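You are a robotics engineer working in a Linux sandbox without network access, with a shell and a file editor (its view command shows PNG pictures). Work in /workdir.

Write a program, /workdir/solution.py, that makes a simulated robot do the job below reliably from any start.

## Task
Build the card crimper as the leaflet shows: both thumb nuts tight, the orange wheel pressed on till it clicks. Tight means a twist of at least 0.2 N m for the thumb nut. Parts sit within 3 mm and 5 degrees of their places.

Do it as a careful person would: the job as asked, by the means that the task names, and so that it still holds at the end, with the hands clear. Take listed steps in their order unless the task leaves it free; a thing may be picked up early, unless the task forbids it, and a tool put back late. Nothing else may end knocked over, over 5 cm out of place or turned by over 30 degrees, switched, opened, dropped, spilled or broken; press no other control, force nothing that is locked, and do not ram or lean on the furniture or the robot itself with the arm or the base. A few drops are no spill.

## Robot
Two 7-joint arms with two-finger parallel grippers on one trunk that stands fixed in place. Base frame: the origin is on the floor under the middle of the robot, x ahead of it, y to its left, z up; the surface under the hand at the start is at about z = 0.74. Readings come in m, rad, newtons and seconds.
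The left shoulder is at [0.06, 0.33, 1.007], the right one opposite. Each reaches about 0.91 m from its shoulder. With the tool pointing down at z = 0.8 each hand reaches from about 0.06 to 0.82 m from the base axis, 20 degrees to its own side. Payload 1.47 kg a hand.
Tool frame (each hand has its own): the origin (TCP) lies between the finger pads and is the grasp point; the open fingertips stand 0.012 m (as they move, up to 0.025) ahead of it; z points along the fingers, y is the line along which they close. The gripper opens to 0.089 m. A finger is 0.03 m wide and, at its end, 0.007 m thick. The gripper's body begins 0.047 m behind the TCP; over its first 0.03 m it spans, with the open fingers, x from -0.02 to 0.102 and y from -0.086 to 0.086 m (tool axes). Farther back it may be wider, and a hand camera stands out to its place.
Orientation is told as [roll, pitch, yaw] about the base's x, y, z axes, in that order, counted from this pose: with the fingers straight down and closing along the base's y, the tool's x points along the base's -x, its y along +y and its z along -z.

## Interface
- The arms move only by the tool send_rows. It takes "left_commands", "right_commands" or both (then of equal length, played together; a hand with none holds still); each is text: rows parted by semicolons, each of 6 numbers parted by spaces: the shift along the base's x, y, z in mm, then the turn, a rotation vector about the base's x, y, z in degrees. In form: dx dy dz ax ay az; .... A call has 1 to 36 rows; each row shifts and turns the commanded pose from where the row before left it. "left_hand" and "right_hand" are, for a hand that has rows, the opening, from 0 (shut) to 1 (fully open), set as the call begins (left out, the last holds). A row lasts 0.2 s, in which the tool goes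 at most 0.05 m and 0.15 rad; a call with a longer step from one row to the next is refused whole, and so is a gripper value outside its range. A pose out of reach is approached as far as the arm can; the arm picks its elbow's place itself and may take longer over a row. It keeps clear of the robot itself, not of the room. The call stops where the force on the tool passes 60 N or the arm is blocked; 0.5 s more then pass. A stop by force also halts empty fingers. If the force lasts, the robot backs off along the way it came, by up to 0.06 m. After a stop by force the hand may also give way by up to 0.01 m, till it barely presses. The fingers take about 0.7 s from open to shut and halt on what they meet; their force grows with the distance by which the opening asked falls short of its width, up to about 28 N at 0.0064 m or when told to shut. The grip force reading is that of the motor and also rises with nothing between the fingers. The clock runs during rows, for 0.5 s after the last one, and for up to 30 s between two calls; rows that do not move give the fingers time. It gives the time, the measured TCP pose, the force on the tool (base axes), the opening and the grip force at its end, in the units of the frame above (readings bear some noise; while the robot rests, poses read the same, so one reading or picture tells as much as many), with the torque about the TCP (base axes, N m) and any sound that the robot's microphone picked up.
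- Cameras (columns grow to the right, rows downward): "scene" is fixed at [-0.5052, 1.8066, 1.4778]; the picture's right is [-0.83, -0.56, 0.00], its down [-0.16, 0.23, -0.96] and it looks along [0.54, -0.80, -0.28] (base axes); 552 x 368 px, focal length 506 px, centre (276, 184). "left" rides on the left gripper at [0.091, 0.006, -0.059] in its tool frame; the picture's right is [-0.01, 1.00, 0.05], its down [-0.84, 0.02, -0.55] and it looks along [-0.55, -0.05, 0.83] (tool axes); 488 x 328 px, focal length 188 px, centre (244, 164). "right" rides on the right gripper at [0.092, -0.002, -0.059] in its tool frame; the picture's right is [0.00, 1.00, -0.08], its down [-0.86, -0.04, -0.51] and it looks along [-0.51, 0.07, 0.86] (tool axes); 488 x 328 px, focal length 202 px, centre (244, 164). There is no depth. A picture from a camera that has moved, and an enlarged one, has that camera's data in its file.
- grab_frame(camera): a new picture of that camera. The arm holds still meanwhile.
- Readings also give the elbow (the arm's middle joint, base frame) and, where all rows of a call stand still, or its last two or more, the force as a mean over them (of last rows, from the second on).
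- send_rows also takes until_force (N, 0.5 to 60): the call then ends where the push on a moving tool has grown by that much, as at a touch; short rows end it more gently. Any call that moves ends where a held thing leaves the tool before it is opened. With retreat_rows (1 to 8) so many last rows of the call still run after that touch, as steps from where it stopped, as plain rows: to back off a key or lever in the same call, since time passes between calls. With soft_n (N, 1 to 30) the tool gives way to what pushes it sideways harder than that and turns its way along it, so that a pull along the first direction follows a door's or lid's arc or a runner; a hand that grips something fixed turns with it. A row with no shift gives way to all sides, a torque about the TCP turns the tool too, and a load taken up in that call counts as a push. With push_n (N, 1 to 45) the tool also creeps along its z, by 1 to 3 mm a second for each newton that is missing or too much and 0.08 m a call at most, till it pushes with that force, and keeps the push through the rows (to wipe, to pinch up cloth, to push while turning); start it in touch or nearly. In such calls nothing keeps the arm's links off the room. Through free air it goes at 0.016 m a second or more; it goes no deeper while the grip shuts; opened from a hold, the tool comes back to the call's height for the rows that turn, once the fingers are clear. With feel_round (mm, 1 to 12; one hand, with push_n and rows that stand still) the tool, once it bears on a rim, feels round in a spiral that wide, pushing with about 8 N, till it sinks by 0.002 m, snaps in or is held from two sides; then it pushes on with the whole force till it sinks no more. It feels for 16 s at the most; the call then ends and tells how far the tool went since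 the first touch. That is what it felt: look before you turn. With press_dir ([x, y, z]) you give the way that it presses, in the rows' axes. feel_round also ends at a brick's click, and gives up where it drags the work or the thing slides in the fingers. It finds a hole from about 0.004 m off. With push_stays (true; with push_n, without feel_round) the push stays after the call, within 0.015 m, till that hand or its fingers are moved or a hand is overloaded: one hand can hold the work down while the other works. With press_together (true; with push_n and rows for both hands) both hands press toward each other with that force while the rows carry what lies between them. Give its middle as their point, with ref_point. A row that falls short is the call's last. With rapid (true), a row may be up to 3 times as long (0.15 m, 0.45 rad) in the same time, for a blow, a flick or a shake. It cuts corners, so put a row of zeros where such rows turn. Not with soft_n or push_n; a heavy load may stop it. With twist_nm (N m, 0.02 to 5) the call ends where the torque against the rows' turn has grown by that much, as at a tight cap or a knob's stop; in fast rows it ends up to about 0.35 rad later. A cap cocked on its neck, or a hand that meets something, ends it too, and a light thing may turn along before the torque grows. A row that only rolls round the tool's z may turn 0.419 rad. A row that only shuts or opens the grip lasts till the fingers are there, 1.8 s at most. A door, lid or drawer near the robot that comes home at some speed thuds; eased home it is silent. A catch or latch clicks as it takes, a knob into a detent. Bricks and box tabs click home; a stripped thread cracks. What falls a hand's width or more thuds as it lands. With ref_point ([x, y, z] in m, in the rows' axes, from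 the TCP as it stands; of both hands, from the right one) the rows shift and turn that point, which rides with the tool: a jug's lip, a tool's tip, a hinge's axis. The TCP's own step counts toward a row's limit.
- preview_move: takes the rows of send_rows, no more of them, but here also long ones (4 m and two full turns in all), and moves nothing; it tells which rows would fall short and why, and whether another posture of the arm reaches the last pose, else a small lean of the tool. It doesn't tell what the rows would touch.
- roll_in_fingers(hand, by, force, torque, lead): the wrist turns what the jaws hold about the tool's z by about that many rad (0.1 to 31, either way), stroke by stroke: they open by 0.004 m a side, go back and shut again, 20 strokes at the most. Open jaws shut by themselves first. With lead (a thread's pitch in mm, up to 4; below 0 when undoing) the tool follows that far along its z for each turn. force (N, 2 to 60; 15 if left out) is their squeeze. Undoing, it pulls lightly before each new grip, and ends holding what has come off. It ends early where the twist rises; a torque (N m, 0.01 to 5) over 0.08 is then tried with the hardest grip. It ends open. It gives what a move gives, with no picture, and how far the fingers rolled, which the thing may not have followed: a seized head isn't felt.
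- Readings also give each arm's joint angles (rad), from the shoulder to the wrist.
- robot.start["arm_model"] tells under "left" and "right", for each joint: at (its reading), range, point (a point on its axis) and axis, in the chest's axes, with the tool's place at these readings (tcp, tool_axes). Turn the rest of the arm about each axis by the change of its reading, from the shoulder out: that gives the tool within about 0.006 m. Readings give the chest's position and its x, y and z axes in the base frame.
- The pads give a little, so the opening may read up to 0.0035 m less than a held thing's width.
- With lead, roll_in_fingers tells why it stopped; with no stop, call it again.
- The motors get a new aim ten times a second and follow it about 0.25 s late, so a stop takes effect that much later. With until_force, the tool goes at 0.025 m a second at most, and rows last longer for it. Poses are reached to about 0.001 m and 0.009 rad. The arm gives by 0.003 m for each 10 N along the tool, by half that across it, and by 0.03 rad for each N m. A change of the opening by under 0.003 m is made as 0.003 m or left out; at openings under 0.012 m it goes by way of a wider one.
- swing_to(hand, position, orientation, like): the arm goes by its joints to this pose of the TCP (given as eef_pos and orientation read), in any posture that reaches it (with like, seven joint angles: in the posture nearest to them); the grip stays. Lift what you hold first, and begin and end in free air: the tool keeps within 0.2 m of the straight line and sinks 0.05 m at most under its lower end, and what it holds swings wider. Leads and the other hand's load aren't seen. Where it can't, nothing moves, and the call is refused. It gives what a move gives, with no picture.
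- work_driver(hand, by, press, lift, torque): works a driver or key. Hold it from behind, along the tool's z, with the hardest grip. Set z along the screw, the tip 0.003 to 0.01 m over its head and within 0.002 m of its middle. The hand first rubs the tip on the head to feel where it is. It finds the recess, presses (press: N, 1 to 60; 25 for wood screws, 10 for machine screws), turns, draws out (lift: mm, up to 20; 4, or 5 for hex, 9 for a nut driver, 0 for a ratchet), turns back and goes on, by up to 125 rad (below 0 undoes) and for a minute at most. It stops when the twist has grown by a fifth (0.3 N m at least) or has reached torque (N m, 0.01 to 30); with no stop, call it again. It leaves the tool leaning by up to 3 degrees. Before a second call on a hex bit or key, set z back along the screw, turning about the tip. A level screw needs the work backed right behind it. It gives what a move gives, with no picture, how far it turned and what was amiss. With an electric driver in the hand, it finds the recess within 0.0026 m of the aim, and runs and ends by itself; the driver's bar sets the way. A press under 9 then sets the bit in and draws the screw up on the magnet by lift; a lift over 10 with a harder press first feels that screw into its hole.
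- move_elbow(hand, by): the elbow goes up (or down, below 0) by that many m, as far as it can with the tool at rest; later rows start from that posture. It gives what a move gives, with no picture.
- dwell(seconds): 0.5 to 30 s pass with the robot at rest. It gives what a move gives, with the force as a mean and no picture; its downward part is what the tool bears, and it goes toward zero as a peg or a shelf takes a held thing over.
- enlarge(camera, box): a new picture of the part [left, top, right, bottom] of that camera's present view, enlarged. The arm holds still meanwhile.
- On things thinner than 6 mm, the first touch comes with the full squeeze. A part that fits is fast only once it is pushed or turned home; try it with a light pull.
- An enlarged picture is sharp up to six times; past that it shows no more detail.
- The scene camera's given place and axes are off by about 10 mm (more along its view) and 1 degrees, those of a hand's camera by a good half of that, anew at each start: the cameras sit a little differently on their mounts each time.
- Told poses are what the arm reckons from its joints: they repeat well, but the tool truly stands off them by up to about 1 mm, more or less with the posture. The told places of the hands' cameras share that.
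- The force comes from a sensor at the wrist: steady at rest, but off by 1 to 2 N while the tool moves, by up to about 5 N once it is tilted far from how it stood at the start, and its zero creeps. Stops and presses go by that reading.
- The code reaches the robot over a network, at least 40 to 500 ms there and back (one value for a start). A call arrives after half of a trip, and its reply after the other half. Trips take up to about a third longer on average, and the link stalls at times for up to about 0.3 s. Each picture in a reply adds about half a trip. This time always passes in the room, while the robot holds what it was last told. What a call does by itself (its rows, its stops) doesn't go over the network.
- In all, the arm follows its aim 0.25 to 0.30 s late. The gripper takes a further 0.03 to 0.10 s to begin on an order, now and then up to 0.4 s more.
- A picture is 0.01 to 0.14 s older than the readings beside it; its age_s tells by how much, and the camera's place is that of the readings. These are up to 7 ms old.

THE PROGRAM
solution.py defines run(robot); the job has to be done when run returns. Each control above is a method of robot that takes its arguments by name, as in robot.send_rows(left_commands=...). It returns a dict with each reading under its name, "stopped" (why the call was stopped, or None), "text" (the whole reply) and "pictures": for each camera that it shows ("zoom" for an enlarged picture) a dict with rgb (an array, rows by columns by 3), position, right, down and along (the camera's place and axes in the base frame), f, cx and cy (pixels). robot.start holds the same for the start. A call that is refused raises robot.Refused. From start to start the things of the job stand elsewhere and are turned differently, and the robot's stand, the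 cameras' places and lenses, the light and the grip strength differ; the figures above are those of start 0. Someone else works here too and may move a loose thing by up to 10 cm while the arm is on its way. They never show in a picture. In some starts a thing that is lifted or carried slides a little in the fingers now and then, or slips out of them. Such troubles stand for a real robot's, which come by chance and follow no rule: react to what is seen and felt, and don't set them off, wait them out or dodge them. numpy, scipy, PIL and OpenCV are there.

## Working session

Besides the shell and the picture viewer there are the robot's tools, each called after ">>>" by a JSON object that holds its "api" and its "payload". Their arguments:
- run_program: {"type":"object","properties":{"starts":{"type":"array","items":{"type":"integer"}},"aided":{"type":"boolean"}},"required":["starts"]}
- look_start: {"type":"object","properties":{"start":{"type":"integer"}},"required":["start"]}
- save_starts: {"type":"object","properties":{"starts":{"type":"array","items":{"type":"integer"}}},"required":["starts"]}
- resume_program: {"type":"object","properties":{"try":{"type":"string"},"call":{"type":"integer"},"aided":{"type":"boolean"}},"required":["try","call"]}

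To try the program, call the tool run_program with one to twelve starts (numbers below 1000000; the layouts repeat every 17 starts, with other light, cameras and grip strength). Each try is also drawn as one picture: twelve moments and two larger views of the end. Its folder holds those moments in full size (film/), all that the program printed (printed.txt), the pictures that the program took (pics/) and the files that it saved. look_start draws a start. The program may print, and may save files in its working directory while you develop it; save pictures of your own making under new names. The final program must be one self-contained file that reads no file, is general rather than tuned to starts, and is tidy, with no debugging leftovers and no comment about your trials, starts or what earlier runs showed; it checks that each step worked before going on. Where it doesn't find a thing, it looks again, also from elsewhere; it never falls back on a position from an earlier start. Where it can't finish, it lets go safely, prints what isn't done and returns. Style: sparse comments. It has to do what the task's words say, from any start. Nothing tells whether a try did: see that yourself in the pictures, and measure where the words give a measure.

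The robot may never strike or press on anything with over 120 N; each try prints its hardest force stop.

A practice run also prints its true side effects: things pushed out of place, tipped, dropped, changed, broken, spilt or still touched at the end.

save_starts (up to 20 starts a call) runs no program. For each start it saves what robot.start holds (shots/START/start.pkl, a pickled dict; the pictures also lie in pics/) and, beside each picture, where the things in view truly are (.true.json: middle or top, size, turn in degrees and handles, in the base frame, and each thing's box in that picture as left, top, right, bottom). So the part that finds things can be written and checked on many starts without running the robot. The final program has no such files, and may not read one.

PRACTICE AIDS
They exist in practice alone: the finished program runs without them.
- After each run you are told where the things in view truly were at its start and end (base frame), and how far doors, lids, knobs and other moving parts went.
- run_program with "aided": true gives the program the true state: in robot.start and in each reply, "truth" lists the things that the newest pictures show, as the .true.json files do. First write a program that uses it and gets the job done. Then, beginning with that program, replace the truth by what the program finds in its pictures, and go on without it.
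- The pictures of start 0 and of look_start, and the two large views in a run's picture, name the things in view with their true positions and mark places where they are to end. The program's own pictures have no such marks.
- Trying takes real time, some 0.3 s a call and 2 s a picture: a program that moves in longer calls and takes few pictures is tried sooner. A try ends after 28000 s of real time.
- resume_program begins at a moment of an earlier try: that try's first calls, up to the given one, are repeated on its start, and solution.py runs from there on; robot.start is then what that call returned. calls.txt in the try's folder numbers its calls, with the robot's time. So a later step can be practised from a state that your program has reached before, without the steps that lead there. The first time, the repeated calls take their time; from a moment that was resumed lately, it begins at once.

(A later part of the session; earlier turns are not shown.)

>>> {"api": "run_program", "payload": {"starts": [221,223,225,227,231,232,233,234,235,236]}}

```text
start 221: the program ran to its end; ended at 1454 s after 585 calls; force stops 0; side effects: none; picture: runs/029_start221/film.png
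truly, at the start (base frame, m): crimper base middle [0.645, 0.112, 0.802], turned 105.0 degrees; slotted cheek middle [0.677, 0.424, 0.794], turned -118.0 degrees; bearing block middle [0.727, -0.254, 0.762], turned 95.0 degrees; feed table middle [0.673, 0.227, 0.763], turned -167.0 degrees; slotted cheek middle [0.692, 0.341, 0.794], turned 52.0 degrees; bearing block middle [0.595, -0.071, 0.762], turned 3.0 degrees; feed table middle [0.599, 0.379, 0.771], turned 100.0 degrees; long drive roller middle [0.755, -0.161, 0.771], turned 10.0 degrees; red roller middle [0.687, -0.165, 0.771], turned -170.0 degrees; top bar middle [0.536, 0.337, 0.766], turned 128.0 degrees; thumb nut middle [0.566, -0.112, 0.759], turned 96.0 degrees; thumb nut middle [0.579, -0.265, 0.759], turned 4.0 degrees; hand wheel middle [0.603, -0.199, 0.763], turned 60.0 degrees; peg board middle [0.612, 0.354, 0.751], turned -84.0 degrees; roller board middle [0.667, -0.168, 0.756], turned -80.0 degrees
truly, at the end (base frame, m): crimper base middle [0.452, 0.113, 0.802], turned -85.0 degrees; slotted cheek middle [0.447, 0.171, 0.797], turned -85.0 degrees; bearing block middle [0.457, 0.056, 0.828], turned -85.0 degrees; feed table middle [0.508, 0.117, 0.774], turned 94.0 degrees; slotted cheek middle [0.457, 0.056, 0.797], turned 94.0 degrees; feed table middle [0.397, 0.109, 0.774], turned -86.0 degrees; long drive roller middle [0.453, 0.106, 0.782], turned 5.0 degrees; red roller middle [0.452, 0.114, 0.809], turned 5.0 degrees; top bar middle [0.464, 0.115, 0.845], turned -85.0 degrees; thumb nut middle [0.471, 0.173, 0.858], turned 111.0 degrees; thumb nut middle [0.48, 0.058, 0.858], turned 30.0 degrees; hand wheel middle [0.459, 0.032, 0.782], turned -175.0 degrees; peg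 board middle [0.612, 0.354, 0.751], turned -84.0 degrees; green tea towel middle [0.666, -0.406, 0.76], its own corners [[0.559, -0.46, 0.751], [0.626, -0.369, 0.741], [0.738, -0.374, 0.741], [0.737, -0.532, 0.741]], 31% lying open
DONE 584 1454.0

start 223: the program ran to its end; ended at 1505 s after 577 calls; force stops 0; side effects: none; picture: runs/029_start223/film.png
truly, at the start (base frame, m): crimper base middle [0.563, -0.048, 0.805], turned -48.0 degrees; slotted cheek middle [0.694, 0.263, 0.796], turned 148.0 degrees; bearing block middle [0.518, -0.318, 0.764], turned 71.0 degrees; feed table middle [0.63, 0.135, 0.773], turned 137.0 degrees; slotted cheek middle [0.68, 0.177, 0.796], turned 77.0 degrees; bearing block middle [0.57, -0.22, 0.764], turned 114.0 degrees; feed table middle [0.578, 0.235, 0.773], turned 83.0 degrees; long drive roller middle [0.68, -0.306, 0.773], turned 14.0 degrees; red roller middle [0.61, -0.315, 0.773], turned -166.0 degrees; top bar middle [0.511, 0.225, 0.768], turned 80.0 degrees; thumb nut middle [0.656, -0.187, 0.76], turned -91.0 degrees; thumb nut middle [0.496, -0.269, 0.76], turned -57.0 degrees; hand wheel middle [0.558, -0.421, 0.765], turned -71.0 degrees; roller board middle [0.59, -0.32, 0.758], turned -76.0 degrees; peg board middle [0.609, 0.205, 0.753], turned -103.0 degrees
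truly, at the end (base frame, m): crimper base middle [0.384, -0.054, 0.805], turned -77.0 degrees; slotted cheek middle [0.397, -0.111, 0.799], turned 103.0 degrees; feed table middle [0.439, -0.041, 0.776], turned 103.0 degrees; slotted cheek middle [0.372, 0.004, 0.799], turned 102.0 degrees; bearing block middle [0.397, -0.111, 0.831], turned 102.0 degrees; feed table middle [0.329, -0.066, 0.776], turned 103.0 degrees; long drive roller middle [0.386, -0.062, 0.784], turned 13.0 degrees; red roller middle [0.384, -0.054, 0.812], turned 13.0 degrees; top bar middle [0.396, -0.051, 0.848], turned -78.0 degrees; thumb nut middle [0.42, -0.106, 0.862], turned -149.0 degrees; thumb nut middle [0.394, 0.009, 0.862], turned -85.0 degrees; hand wheel middle [0.403, -0.135, 0.784], turned 13.0 degrees; green tea towel middle [0.554, -0.567, 0.762], its own corners [[0.44, -0.607, 0.753], [0.518, -0.525, 0.742], [0.629, -0.545, 0.742], [0.608, -0.702, 0.743]], 31% lying open; roller board middle [0.59, -0.32, 0.758], turned -76.0 degrees; peg board middle [0.609, 0.205, 0.753], turned -103.0 degrees
DONE 577 1505.2

start 225: the program ran to its end; ended at 1263 s after 548 calls; force stops 0; side effects: none; picture: runs/029_start225/film.png
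truly, at the start (base frame, m): crimper base middle [0.591, -0.012, 0.798], turned -96.0 degrees; slotted cheek middle [0.761, 0.319, 0.79], turned -95.0 degrees; bearing block middle [0.738, -0.184, 0.757], turned 87.0 degrees; feed table middle [0.68, 0.172, 0.766], turned 151.0 degrees; slotted cheek middle [0.757, 0.237, 0.79], turned -131.0 degrees; bearing block middle [0.667, -0.196, 0.757], turned -25.0 degrees; feed table middle [0.815, 0.36, 0.761], turned 174.0 degrees; long drive roller middle [0.784, -0.292, 0.766], turned 0.0 degrees; red roller middle [0.715, -0.283, 0.766], turned 180.0 degrees; top bar middle [0.581, 0.256, 0.762], turned -126.0 degrees; thumb nut middle [0.579, -0.177, 0.754], turned -62.0 degrees; thumb nut middle [0.639, -0.303, 0.754], turned -80.0 degrees; hand wheel middle [0.654, -0.374, 0.758], turned 17.0 degrees; roller board middle [0.695, -0.283, 0.752], turned -90.0 degrees; green tea towel middle [0.64, -0.528, 0.755], its own corners [[0.527, -0.571, 0.747], [0.603, -0.487, 0.736], [0.714, -0.503, 0.736], [0.698, -0.66, 0.737]], 31% lying open; crimper leaflet middle [0.944, -0.052, 0.868], turned -91.0 degrees
truly, at the end (base frame, m): crimper base middle [0.398, -0.026, 0.798], turned -81.0 degrees; slotted cheek middle [0.407, -0.083, 0.793], turned 99.0 degrees; bearing block middle [0.407, -0.084, 0.824], turned 99.0 degrees; feed table middle [0.342, -0.034, 0.77], turned 98.0 degrees; slotted cheek middle [0.389, 0.032, 0.793], turned 99.0 degrees; bearing block middle [0.389, 0.032, 0.824], turned -81.0 degrees; feed table middle [0.453, -0.017, 0.77], turned 99.0 degrees; long drive roller middle [0.399, -0.035, 0.778], turned -171.0 degrees; red roller middle [0.398, -0.026, 0.805], turned -171.0 degrees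; top bar middle [0.41, -0.024, 0.842], turned -81.0 degrees; thumb nut middle [0.412, 0.036, 0.855], turned 130.0 degrees; thumb nut middle [0.43, -0.08, 0.855], turned 179.0 degrees; hand wheel middle [0.41, -0.109, 0.778], turned 9.0 degrees; green tea towel middle [0.64, -0.528, 0.755], its own corners [[0.527, -0.571, 0.747], [0.603, -0.487, 0.736], [0.714, -0.503, 0.736], [0.698, -0.66, 0.737]], 31% lying open
DONE 548 1262.8

start 227: the program ran to its end; ended at 1247 s after 514 calls; force stops 0; side effects: none; picture: runs/029_start227/film.png
truly, at the start (base frame, m): crimper base middle [0.52, -0.042, 0.788], turned -87.0 degrees; slotted cheek middle [0.629, 0.319, 0.781], turned 129.0 degrees; bearing block middle [0.549, -0.183, 0.743], turned 20.0 degrees; feed table middle [0.633, 0.127, 0.755], turned 145.0 degrees; slotted cheek middle [0.631, 0.241, 0.781], turned -165.0 degrees; bearing block middle [0.501, -0.352, 0.743], turned 89.0 degrees; feed table middle [0.566, 0.284, 0.76], turned 105.0 degrees; long drive roller middle [0.727, -0.284, 0.759], turned 15.0 degrees; red roller middle [0.664, -0.293, 0.759], turned -165.0 degrees; top bar middle [0.472, 0.237, 0.755], turned 120.0 degrees; thumb nut middle [0.578, -0.231, 0.748], turned 105.0 degrees; thumb nut middle [0.526, -0.234, 0.748], turned -49.0 degrees; hand wheel middle [0.603, -0.371, 0.752], turned 19.0 degrees; peg board middle [0.566, 0.256, 0.741], turned -85.0 degrees
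truly, at the end (base frame, m): crimper base middle [0.388, -0.023, 0.788], turned -78.0 degrees; slotted cheek middle [0.377, 0.029, 0.784], turned 103.0 degrees; bearing block middle [0.4, -0.075, 0.812], turned 103.0 degrees; feed table middle [0.438, -0.012, 0.763], turned 103.0 degrees; slotted cheek middle [0.4, -0.075, 0.784], turned 102.0 degrees; feed table middle [0.338, -0.034, 0.763], turned 103.0 degrees; long drive roller middle [0.39, -0.03, 0.77], turned 12.0 degrees; red roller middle [0.388, -0.024, 0.795], turned 12.0 degrees; top bar middle [0.399, -0.021, 0.828], turned -78.0 degrees; thumb nut middle [0.42, -0.07, 0.84], turned -155.0 degrees; thumb nut middle [0.398, 0.033, 0.84], turned 73.0 degrees; hand wheel middle [0.404, -0.097, 0.77], turned -168.0 degrees; peg board middle [0.566, 0.256, 0.741], turned -85.0 degrees; green tea towel middle [0.606, -0.548, 0.751], its own corners [[0.497, -0.599, 0.742], [0.567, -0.51, 0.732], [0.678, -0.518, 0.732], [0.673, -0.676, 0.733]], 31% lying open; roller board middle [0.645, -0.298, 0.746], turned -75.0 degrees
DONE 514 1246.8

start 231: the program ran to its end; ended at 1263 s after 487 calls; force stops 0; side effects: none; picture: runs/029_start231/film.png
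truly, at the start (base frame, m): crimper base middle [0.628, 0.0, 0.801], turned -121.0 degrees; slotted cheek middle [0.771, 0.319, 0.794], turned 7.0 degrees; bearing block middle [0.627, -0.345, 0.765], turned 111.0 degrees; feed table middle [0.754, 0.124, 0.769], turned -23.0 degrees; slotted cheek middle [0.762, 0.227, 0.794], turned 45.0 degrees; bearing block middle [0.556, -0.149, 0.757], turned -60.0 degrees; feed table middle [0.704, 0.287, 0.773], turned 83.0 degrees; long drive roller middle [0.731, -0.309, 0.773], turned -2.0 degrees; red roller middle [0.671, -0.299, 0.773], turned -2.0 degrees; top bar middle [0.608, 0.259, 0.769], turned 95.0 degrees; thumb nut middle [0.759, -0.179, 0.754], turned 114.0 degrees; thumb nut middle [0.503, -0.297, 0.754], turned -170.0 degrees; hand wheel middle [0.506, -0.359, 0.758], turned -95.0 degrees; roller board middle [0.653, -0.298, 0.761], turned -92.0 degrees; peg board middle [0.703, 0.251, 0.756], turned -89.0 degrees
truly, at the end (base frame, m): crimper base middle [0.432, -0.003, 0.801], turned -83.0 degrees; slotted cheek middle [0.439, -0.054, 0.796], turned -83.0 degrees; bearing block middle [0.426, 0.048, 0.824], turned 98.0 degrees; feed table middle [0.482, 0.003, 0.776], turned -83.0 degrees; slotted cheek middle [0.426, 0.048, 0.796], turned -83.0 degrees; bearing block middle [0.439, -0.053, 0.824], turned -82.0 degrees; feed table middle [0.383, -0.009, 0.776], turned -83.0 degrees; long drive roller middle [0.434, -0.009, 0.783], turned 7.0 degrees; red roller middle [0.432, -0.002, 0.807], turned 7.0 degrees; top bar middle [0.443, -0.001, 0.839], turned -83.0 degrees; thumb nut middle [0.459, -0.051, 0.851], turned -115.0 degrees; thumb nut middle [0.446, 0.051, 0.851], turned 30.0 degrees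; hand wheel middle [0.442, -0.075, 0.783], turned 7.0 degrees; green tea towel middle [0.573, -0.523, 0.766], its own corners [[0.457, -0.555, 0.757], [0.54, -0.479, 0.747], [0.649, -0.505, 0.747], [0.618, -0.66, 0.747]], 31% lying open; roller board middle [0.652, -0.298, 0.761], turned -92.0 degrees
DONE 487 1262.9

start 232: the program ran to its end; ended at 1557 s after 602 calls; force stops 0; side effects: none; picture: runs/029_start232/film.png
truly, at the start (base frame, m): crimper base middle [0.558, 0.002, 0.807], turned 32.0 degrees; slotted cheek middle [0.677, 0.358, 0.798], turned -5.0 degrees; bearing block middle [0.518, -0.256, 0.766], turned 61.0 degrees; feed table middle [0.695, 0.205, 0.775], turned 32.0 degrees; slotted cheek middle [0.676, 0.278, 0.798], turned 127.0 degrees; bearing block middle [0.487, -0.232, 0.766], turned 92.0 degrees; feed table middle [0.582, 0.335, 0.775], turned 76.0 degrees; long drive roller middle [0.681, -0.247, 0.774], turned 15.0 degrees; red roller middle [0.612, -0.257, 0.774], turned 15.0 degrees; top bar middle [0.494, 0.287, 0.77], turned -49.0 degrees; thumb nut middle [0.564, -0.364, 0.762], turned 29.0 degrees; thumb nut middle [0.699, -0.168, 0.762], turned 92.0 degrees; hand wheel middle [0.491, -0.358, 0.766], turned 31.0 degrees; peg board middle [0.6, 0.28, 0.755], turned -83.0 degrees; roller board middle [0.592, -0.262, 0.76], turned -75.0 degrees
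truly, at the end (base frame, m): crimper base middle [0.392, 0.016, 0.807], turned -78.0 degrees; slotted cheek middle [0.404, -0.042, 0.801], turned -78.0 degrees; feed table middle [0.447, 0.029, 0.778], turned 103.0 degrees; slotted cheek middle [0.379, 0.074, 0.801], turned -78.0 degrees; bearing block middle [0.378, 0.074, 0.833], turned -78.0 degrees; feed table middle [0.336, 0.004, 0.778], turned 102.0 degrees; long drive roller middle [0.393, 0.009, 0.786], turned 12.0 degrees; red roller middle [0.391, 0.016, 0.814], turned 12.0 degrees; top bar middle [0.403, 0.018, 0.851], turned -78.0 degrees; thumb nut middle [0.402, 0.079, 0.864], turned 40.0 degrees; thumb nut middle [0.427, -0.036, 0.864], turned 93.0 degrees; hand wheel middle [0.409, -0.065, 0.786], turned -168.0 degrees; green tea towel middle [0.572, -0.518, 0.763], its own corners [[0.46, -0.563, 0.754], [0.535, -0.478, 0.744], [0.646, -0.493, 0.744], [0.631, -0.65, 0.745]], 31% lying open; peg board middle [0.6, 0.28, 0.755], turned -83.0 degrees; roller board middle [0.591, -0.262, 0.76], turned -74.0 degrees
DONE 602 1557.3

start 233: the program ran to its end; ended at 1337 s after 574 calls; force stops 0; side effects: none; picture: runs/029_start233/film.png
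truly, at the start (base frame, m): crimper base middle [0.528, 0.053, 0.789], turned -123.0 degrees; slotted cheek middle [0.681, 0.378, 0.781], turned 156.0 degrees; bearing block middle [0.811, -0.161, 0.743], turned -173.0 degrees; feed table middle [0.682, 0.231, 0.76], turned 53.0 degrees; slotted cheek middle [0.684, 0.304, 0.781], turned -53.0 degrees; bearing block middle [0.501, -0.219, 0.751], turned -151.0 degrees; feed table middle [0.594, 0.367, 0.76], turned -103.0 degrees; long drive roller middle [0.694, -0.193, 0.759], turned 8.0 degrees; red roller middle [0.63, -0.194, 0.759], turned -172.0 degrees; top bar middle [0.5, 0.328, 0.756], turned -110.0 degrees; thumb nut middle [0.624, -0.095, 0.748], turned 6.0 degrees; thumb nut middle [0.502, -0.086, 0.739], turned 93.0 degrees; hand wheel middle [0.55, -0.327, 0.744], turned -78.0 degrees; roller board middle [0.611, -0.197, 0.746], turned -82.0 degrees; peg board middle [0.606, 0.31, 0.741], turned -91.0 degrees
truly, at the end (base frame, m): crimper base middle [0.381, 0.054, 0.789], turned -81.0 degrees; slotted cheek middle [0.373, 0.107, 0.784], turned 99.0 degrees; bearing block middle [0.374, 0.107, 0.813], turned 99.0 degrees; feed table middle [0.433, 0.061, 0.763], turned -81.0 degrees; slotted cheek middle [0.39, 0.001, 0.784], turned -81.0 degrees; bearing block middle [0.39, 0.0, 0.813], turned -81.0 degrees; feed table middle [0.33, 0.046, 0.763], turned 98.0 degrees; long drive roller middle [0.383, 0.045, 0.77], turned -171.0 degrees; red roller middle [0.382, 0.053, 0.796], turned -171.0 degrees; top bar middle [0.392, 0.055, 0.829], turned -81.0 degrees; thumb nut middle [0.411, 0.004, 0.841], turned -127.0 degrees; thumb nut middle [0.395, 0.11, 0.841], turned -166.0 degrees; hand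 wheel middle [0.393, -0.023, 0.77], turned -171.0 degrees; green tea towel middle [0.602, -0.451, 0.748], its own corners [[0.491, -0.498, 0.741], [0.562, -0.412, 0.732], [0.675, -0.423, 0.732], [0.668, -0.58, 0.732]], 32% lying open; peg board middle [0.606, 0.31, 0.741], turned -91.0 degrees; roller board middle [0.611, -0.197, 0.746], turned -82.0 degrees
DONE 574 1337.3

start 234: the program ran to its end; ended at 1705 s after 611 calls; force stops 0; side effects: none; picture: runs/029_start234/film.png
truly, at the start (base frame, m): crimper base middle [0.603, -0.043, 0.808], turned -84.0 degrees; slotted cheek middle [0.734, 0.33, 0.8], turned -90.0 degrees; bearing block middle [0.758, -0.149, 0.768], turned 154.0 degrees; feed table middle [0.743, 0.17, 0.777], turned -147.0 degrees; slotted cheek middle [0.724, 0.234, 0.8], turned 172.0 degrees; bearing block middle [0.553, -0.368, 0.758], turned 29.0 degrees; feed table middle [0.643, 0.35, 0.777], turned 89.0 degrees; long drive roller middle [0.775, -0.255, 0.776], turned 11.0 degrees; red roller middle [0.705, -0.261, 0.776], turned -169.0 degrees; top bar middle [0.578, 0.264, 0.772], turned 95.0 degrees; thumb nut middle [0.564, -0.225, 0.764], turned 145.0 degrees; thumb nut middle [0.632, -0.249, 0.764], turned -133.0 degrees; hand wheel middle [0.699, -0.373, 0.768], turned 38.0 degrees; peg board middle [0.66, 0.265, 0.757], turned -89.0 degrees; green tea towel middle [0.651, -0.527, 0.766], its own corners [[0.54, -0.574, 0.757], [0.614, -0.487, 0.746], [0.725, -0.5, 0.746], [0.714, -0.658, 0.747]], 31% lying open
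truly, at the end (base frame, m): crimper base middle [0.413, -0.026, 0.808], turned -78.0 degrees; slotted cheek middle [0.425, -0.084, 0.803], turned 102.0 degrees; bearing block middle [0.425, -0.084, 0.834], turned 102.0 degrees; feed table middle [0.469, -0.015, 0.78], turned 102.0 degrees; slotted cheek middle [0.401, 0.032, 0.803], turned 101.0 degrees; feed table middle [0.357, -0.038, 0.78], turned -78.0 degrees; long drive roller middle [0.415, -0.034, 0.788], turned -168.0 degrees; red roller middle [0.413, -0.027, 0.816], turned 12.0 degrees; top bar middle [0.425, -0.024, 0.852], turned -79.0 degrees; thumb nut middle [0.424, 0.036, 0.865], turned -100.0 degrees; thumb nut middle [0.447, -0.079, 0.865], turned -25.0 degrees; hand wheel middle [0.43, -0.107, 0.788], turned 12.0 degrees; green tea towel middle [0.651, -0.527, 0.766], its own corners [[0.54, -0.574, 0.757], [0.614, -0.487, 0.746], [0.725, -0.5, 0.746], [0.714, -0.658, 0.747]], 31% lying open; peg board middle [0.66, 0.265, 0.757], turned -89.0 degrees
DONE 610 1704.4

start 235: the program ran to its end; ended at 1464 s after 511 calls; force stops 0; side effects: none; picture: runs/029_start235/film.png
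truly, at the start (base frame, m): crimper base middle [0.592, -0.013, 0.8], turned -137.0 degrees; slotted cheek middle [0.715, 0.331, 0.793], turned 63.0 degrees; bearing block middle [0.541, -0.183, 0.765], turned -21.0 degrees; feed table middle [0.749, 0.097, 0.764], turned -64.0 degrees; slotted cheek middle [0.699, 0.244, 0.793], turned -146.0 degrees; bearing block middle [0.639, -0.154, 0.755], turned -171.0 degrees; feed table middle [0.643, 0.305, 0.772], turned -106.0 degrees; long drive roller middle [0.721, -0.281, 0.772], turned -3.0 degrees; red roller middle [0.662, -0.27, 0.772], turned 177.0 degrees; top bar middle [0.563, 0.303, 0.768], turned -108.0 degrees; thumb nut middle [0.72, -0.146, 0.753], turned -84.0 degrees; thumb nut middle [0.56, -0.299, 0.762], turned 46.0 degrees; hand wheel middle [0.585, -0.352, 0.765], turned -133.0 degrees; peg board middle [0.637, 0.279, 0.755], turned -108.0 degrees
truly, at the end (base frame, m): crimper base middle [0.389, -0.004, 0.8], turned -81.0 degrees; slotted cheek middle [0.397, -0.054, 0.795], turned -81.0 degrees; bearing block middle [0.381, 0.046, 0.823], turned -81.0 degrees; feed table middle [0.437, 0.003, 0.775], turned -81.0 degrees; slotted cheek middle [0.381, 0.046, 0.795], turned 99.0 degrees; bearing block middle [0.397, -0.054, 0.823], turned 99.0 degrees; feed table middle [0.34, -0.012, 0.775], turned 99.0 degrees; long drive roller middle [0.39, -0.011, 0.782], turned -171.0 degrees; red roller middle [0.389, -0.004, 0.806], turned -171.0 degrees; top bar middle [0.399, -0.002, 0.838], turned -80.0 degrees; thumb nut middle [0.417, -0.051, 0.85], turned 115.0 degrees; thumb nut middle [0.401, 0.049, 0.85], turned -70.0 degrees; hand wheel middle [0.4, -0.076, 0.782], turned 9.0 degrees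; green tea towel middle [0.617, -0.513, 0.765], its own corners [[0.504, -0.554, 0.756], [0.581, -0.471, 0.746], [0.692, -0.489, 0.746], [0.673, -0.646, 0.747]], 31% lying open; peg board middle [0.637, 0.279, 0.755], turned -108.0 degrees; roller board middle [0.644, -0.269, 0.76], turned -93.0 degrees
DONE 511 1464.1

start 236: the program ran to its end; ended at 1374 s after 542 calls; force stops 0; side effects: none; picture: runs/029_start236/film.png
truly, at the start (base frame, m): crimper base middle [0.62, -0.026, 0.798], turned 176.0 degrees; slotted cheek middle [0.739, 0.316, 0.79], turned -137.0 degrees; bearing block middle [0.581, -0.195, 0.758], turned 132.0 degrees; feed table middle [0.675, 0.097, 0.762], turned 156.0 degrees; slotted cheek middle [0.731, 0.209, 0.79], turned 82.0 degrees; bearing block middle [0.752, -0.186, 0.758], turned -57.0 degrees; feed table middle [0.672, 0.298, 0.767], turned -96.0 degrees; long drive roller middle [0.751, -0.301, 0.767], turned -1.0 degrees; red roller middle [0.682, -0.292, 0.767], turned 179.0 degrees; top bar middle [0.591, 0.257, 0.762], turned 84.0 degrees; thumb nut middle [0.541, -0.185, 0.754], turned 38.0 degrees; thumb nut middle [0.695, -0.19, 0.754], turned 96.0 degrees; hand wheel middle [0.565, -0.364, 0.759], turned 75.0 degrees; peg board middle [0.67, 0.241, 0.747], turned -94.0 degrees; roller board middle [0.662, -0.291, 0.752], turned -91.0 degrees
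truly, at the end (base frame, m): crimper base middle [0.425, -0.01, 0.798], turned -82.0 degrees; slotted cheek middle [0.432, -0.068, 0.793], turned -82.0 degrees; bearing block middle [0.416, 0.048, 0.824], turned 98.0 degrees; feed table middle [0.48, -0.003, 0.77], turned -83.0 degrees; slotted cheek middle [0.416, 0.048, 0.793], turned -82.0 degrees; bearing block middle [0.432, -0.068, 0.824], turned 98.0 degrees; feed table middle [0.368, -0.018, 0.77], turned -82.0 degrees; long drive roller middle [0.425, -0.018, 0.778], turned 8.0 degrees; red roller middle [0.424, -0.009, 0.806], turned -172.0 degrees; top bar middle [0.436, -0.008, 0.842], turned -82.0 degrees; thumb nut middle [0.44, 0.051, 0.855], turned -64.0 degrees; thumb nut middle [0.456, -0.065, 0.855], turned 47.0 degrees; hand wheel middle [0.435, -0.092, 0.778], turned -172.0 degrees; green tea towel middle [0.618, -0.554, 0.756], its own corners [[0.504, -0.595, 0.747], [0.582, -0.513, 0.737], [0.692, -0.531, 0.737], [0.674, -0.688, 0.737]], 31% lying open
DONE 542 1373.7
```

```bash
cd /workdir; cp -r src src_029; for s in 221 223 225 227 231 232 233 234 235 236; do echo "== $s"; grep -h -E "TROUBLE|LOST|shove|REFUSAL|miss|heard|37.45|STEP .* [1-9] call|holding|held down" runs/029_start$s/log.txt | cut -c1-150; done
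```

```text
== 221
  plan feed table left ((0, -11, 37.45), 5.7, 0, 0, 5) cost 79.92 lean 17.82 69.0 gaps 20.0 20.0
   REFUSAL swing_to it found no way there; nothing moved
TROUBLE Refused('the left arm refused swing_to: it found no way there; nothing moved')
STEP feed table 1 call 310
  plan feed table left ((0, 11, 37.45), 5.7, 180, 0, 5) cost 62.1 lean 0.0 69.0 gaps 20.0 20.0
STEP feed table 2 call 332
   [349] heard: thud | stopped in row 8 (left hand): the held thing left the tool
LOST the feed table slipped out of the fingers [403.27 417.58 907.31]
TROUBLE Lost('the feed table slipped out of the fingers')
STEP feed table 3 call 361
  holding left 20.0 160.39 [-5.5  0.9 11.8] [ 0.15 -0.51 -0.46  0.06  0.15 -0.21]
  held down [-4.1  0.4 10.7] [ 1.25 -0.71 -0.26 -0.04  0.11 -0.21]
  holding right 20.0 160.37 [-4.8 -4.8 10. ] [ 0.49  0.02 -0.38 -0.05  0.1  -0.1 ]
  held down [-1.4 -2.   8.4] [ 1.19  0.42 -0.28 -0.   -0.   -0.1 ]
   [574] heard: snap
== 223
   [142] heard: thud | stopped (left hand): the held thing left the tool
LOST the cheek slipped out of the fingers [ 422.65 -102.86  932.12]
TROUBLE Lost('the cheek is not at its place')
STEP cheek 1 call 166
STEP cheek 2 call 186
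LOST the top bar slipped out of the fingers [511.04 225.7  885.94]
TROUBLE Lost('the top bar slipped out of the fingers')
STEP top bar 1 call 401
  holding right 20.0 156.85 [-4.8 -0.4 15. ] [-0.68 -0.    0.38 -0.08  0.18  0.11]
  held down [-3.2  0.1 13.7] [ 0.62  0.2   0.28 -0.09  0.02  0.08]
  holding left 28.0 140.73 [-4.7  3.  11.7] [-0.07  0.25  0.3  -0.1  -0.57 -0.11]
  held down [-2.2  1.8 10.3] [ 1.03 -0.15  0.2  -0.15 -0.77 -0.11]
   [567] heard: snap
== 225
   [299] heard: thud | stopped (left hand): the held thing left the tool
LOST the feed table slipped out of the fingers [473.72 -44.73 907.98]
TROUBLE Lost('the feed table is not at its place')
STEP feed table 1 call 323
  plan feed table right ((0, -11, 37.45), 5.7, 0, 0, 5) cost 62.1 lean 0.0 69.0 gaps 20.0 20.0
STEP feed table 2 call 344
  holding right 28.0 137.76 [-4.3 -1.5 13.2] [ 0.07  1.11 -1.58 -0.12  0.16 -0.06]
  held down [-1.5  0.2 11.1] [ 1.17  1.81 -1.48  0.   -0.11 -0.1 ]
  holding left 28.0 157.63 [-3.6  4.  11.7] [ 0.66  0.1  -0.98 -0.32  0.24 -0.01]
  held down [-2.2  3.4 11.1] [ 1.06  0.2  -1.18 -0.32  0.16  0.07]
   [538] heard: snap
== 227
LOST the red roller slipped out of the fingers [ 663.62 -294.19  780.5 ]
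TROUBLE Lost('the red roller slipped out of the fingers')
STEP red roller 1 call 207
  holding right 28.0 150.39 [-4.3 -3.6 12.9] [ 0.13 -0.85 -1.53  0.02  0.01  0.1 ]
  held down [-3.5 -2.9 12.2] [ 0.73 -0.35 -1.53  0.02  0.01  0.1 ]
  holding left 44.0 150.24 [-3.6  2.9 13.1] [-0.06 -0.63 -2.23 -0.23 -0.06 -0.17]
  held down [-2.7  1.8 12.3] [ 0.44 -1.13 -2.23 -0.29 -0.06 -0.17]
   [504] heard: snap
== 231
  holding right 44.0 148.75 [-4.  -2.8 12. ] [-0.07  0.76 -1.11  0.2  -0.17 -0.  ]
  held down [-2.8 -1.3 10.8] [ 0.63  1.66 -1.31  0.34 -0.2  -0.06]
  holding left 36.0 142.84 [-4.5  2.4 12.1] [ 0.04 -0.37 -0.51 -0.15  0.1  -0.13]
  held down [-2.2  1.5 10.7] [ 1.44 -0.77 -0.61 -0.3  -0.08 -0.07]
   [477] heard: snap
== 232
   [142] heard: thud | stopped (left hand): the held thing left the tool
LOST the cheek slipped out of the fingers [534.32 124.4  946.22]
TROUBLE Lost('the cheek slipped out of the fingers')
STEP cheek 1 call 154
STEP cheek 2 call 174
TROUBLE Lost('the cheek is not where it was')
STEP cheek 3 call 193
STEP cheek 4 call 214
STEP cheek 5 call 239
LOST the top bar slipped out of the fingers [381.1   22.05 894.36]
  holding left 28.0 141.51 [-4.9  1.7 13.6] [ 0.42 -0.12 -1.22 -0.08  0.18 -0.45]
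  held down [-2.4  1.  12. ] [ 1.12 -0.32 -1.22 -0.15 -0.06 -0.35]
  holding right 20.0 157.74 [-5.7 -1.9 13.6] [ 0.39  0.34 -0.23 -0.16 -0.26  0.2 ]
  held down [-4.  -1.2 12.7] [ 1.29  0.64 -0.03 -0.08 -0.42  0.27]
   [592] heard: snap
== 233
STEP block 1 call 228
  holding left 44.0 88.51 [-3.9  0.4 12.1] [ 0.15  0.38 -0.72 -0.26 -0.04 -0.01]
  held down [-1.5 -0.2 10.5] [ 1.25  0.08 -0.82 -0.29 -0.21 -0.01]
  holding left 28.0 146.62 [-4.3  1.  14.9] [ 0.13  0.03 -0.46 -0.09  0.34 -0.14]
  held down [-2.3  0.  13.5] [ 1.33 -0.47 -0.46 -0.16  0.09 -0.1 ]
   [564] heard: snap
== 234
LOST the cheek slipped out of the fingers [733.91 330.11 879.24]
TROUBLE Lost('the cheek slipped out of the fingers')
STEP cheek 1 call 153
   [275] heard: thud | stopped (right hand): the held thing left the tool
LOST the block slipped out of the fingers [624.12 -71.25 942.56]
TROUBLE Lost('the block slipped out of the fingers')
STEP block 1 call 287
   REFUSAL swing_to it found no way there; nothing moved
STEP block 2 call 308
   [377] heard: thud | stopped (left hand): the held thing left the tool
LOST the feed table slipped out of the fingers [688.26 114.98 918.55]
TROUBLE Lost('the feed table slipped out of the fingers')
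STEP feed table 1 call 389
  plan feed table left ((0, -11, 37.45), 5.7, 0, 0, 5) cost 62.1 lean 0.0 69.0 gaps 20.0 20.0
STEP feed table 2 call 410
  holding right 20.0 163.21 [-4.2 -2.8 13.2] [-0.15 -0.53 -0.53  0.1   0.05  0.1 ]
  held down [-2.8 -1.9 12.4] [ 0.65 -0.13 -0.33  0.15 -0.06  0.1 ]
  holding left 28.0 138.74 [-4.8  1.9 10.8] [ 0.21  0.92 -1.04 -0.08 -0.18  0.02]
  held down [-3.2  0.9 10.1] [ 0.91  0.62 -1.04 -0.17 -0.41 -0.02]
   [600] heard: snap
== 235
STEP block 1 call 254
  holding right 36.0 129.7 [-4.8 -1.5 13.8] [ 0.5  -0.03 -0.9   0.27  0.11  0.09]
  held down [-1.4  0.1 11.8] [ 2.1   0.57 -0.9   0.38  0.    0.09]
  holding left 28.0 139.23 [-3.1  2.1 14.1] [ 0.05  0.26 -0.33  0.26 -0.05 -0.12]
  held down [-0.7  0.3 11.5] [ 1.05 -0.64 -0.33 -0.07 -0.31 -0.07]
   [501] heard: snap
== 236
LOST the top bar slipped out of the fingers [442.31  -9.5  887.13]
TROUBLE Lost('the top bar is not at its place')
STEP top bar 1 call 349
  holding left 28.0 160.79 [-5.   3.5 14. ] [ 0.5   0.02  0.08  0.1  -0.   -0.07]
  held down [-4.5  2.5 13.1] [ 1.   -0.38  0.08 -0.02 -0.1  -0.07]
  holding left 20.0 157.13 [-5.8  2.1 11.3] [ 0.38  0.5   0.2   0.4  -0.   -0.07]
  held down [-4.1  1.7 10.6] [ 1.18  0.    0.2   0.29 -0.11 -0.14]
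   [532] heard: snap
```

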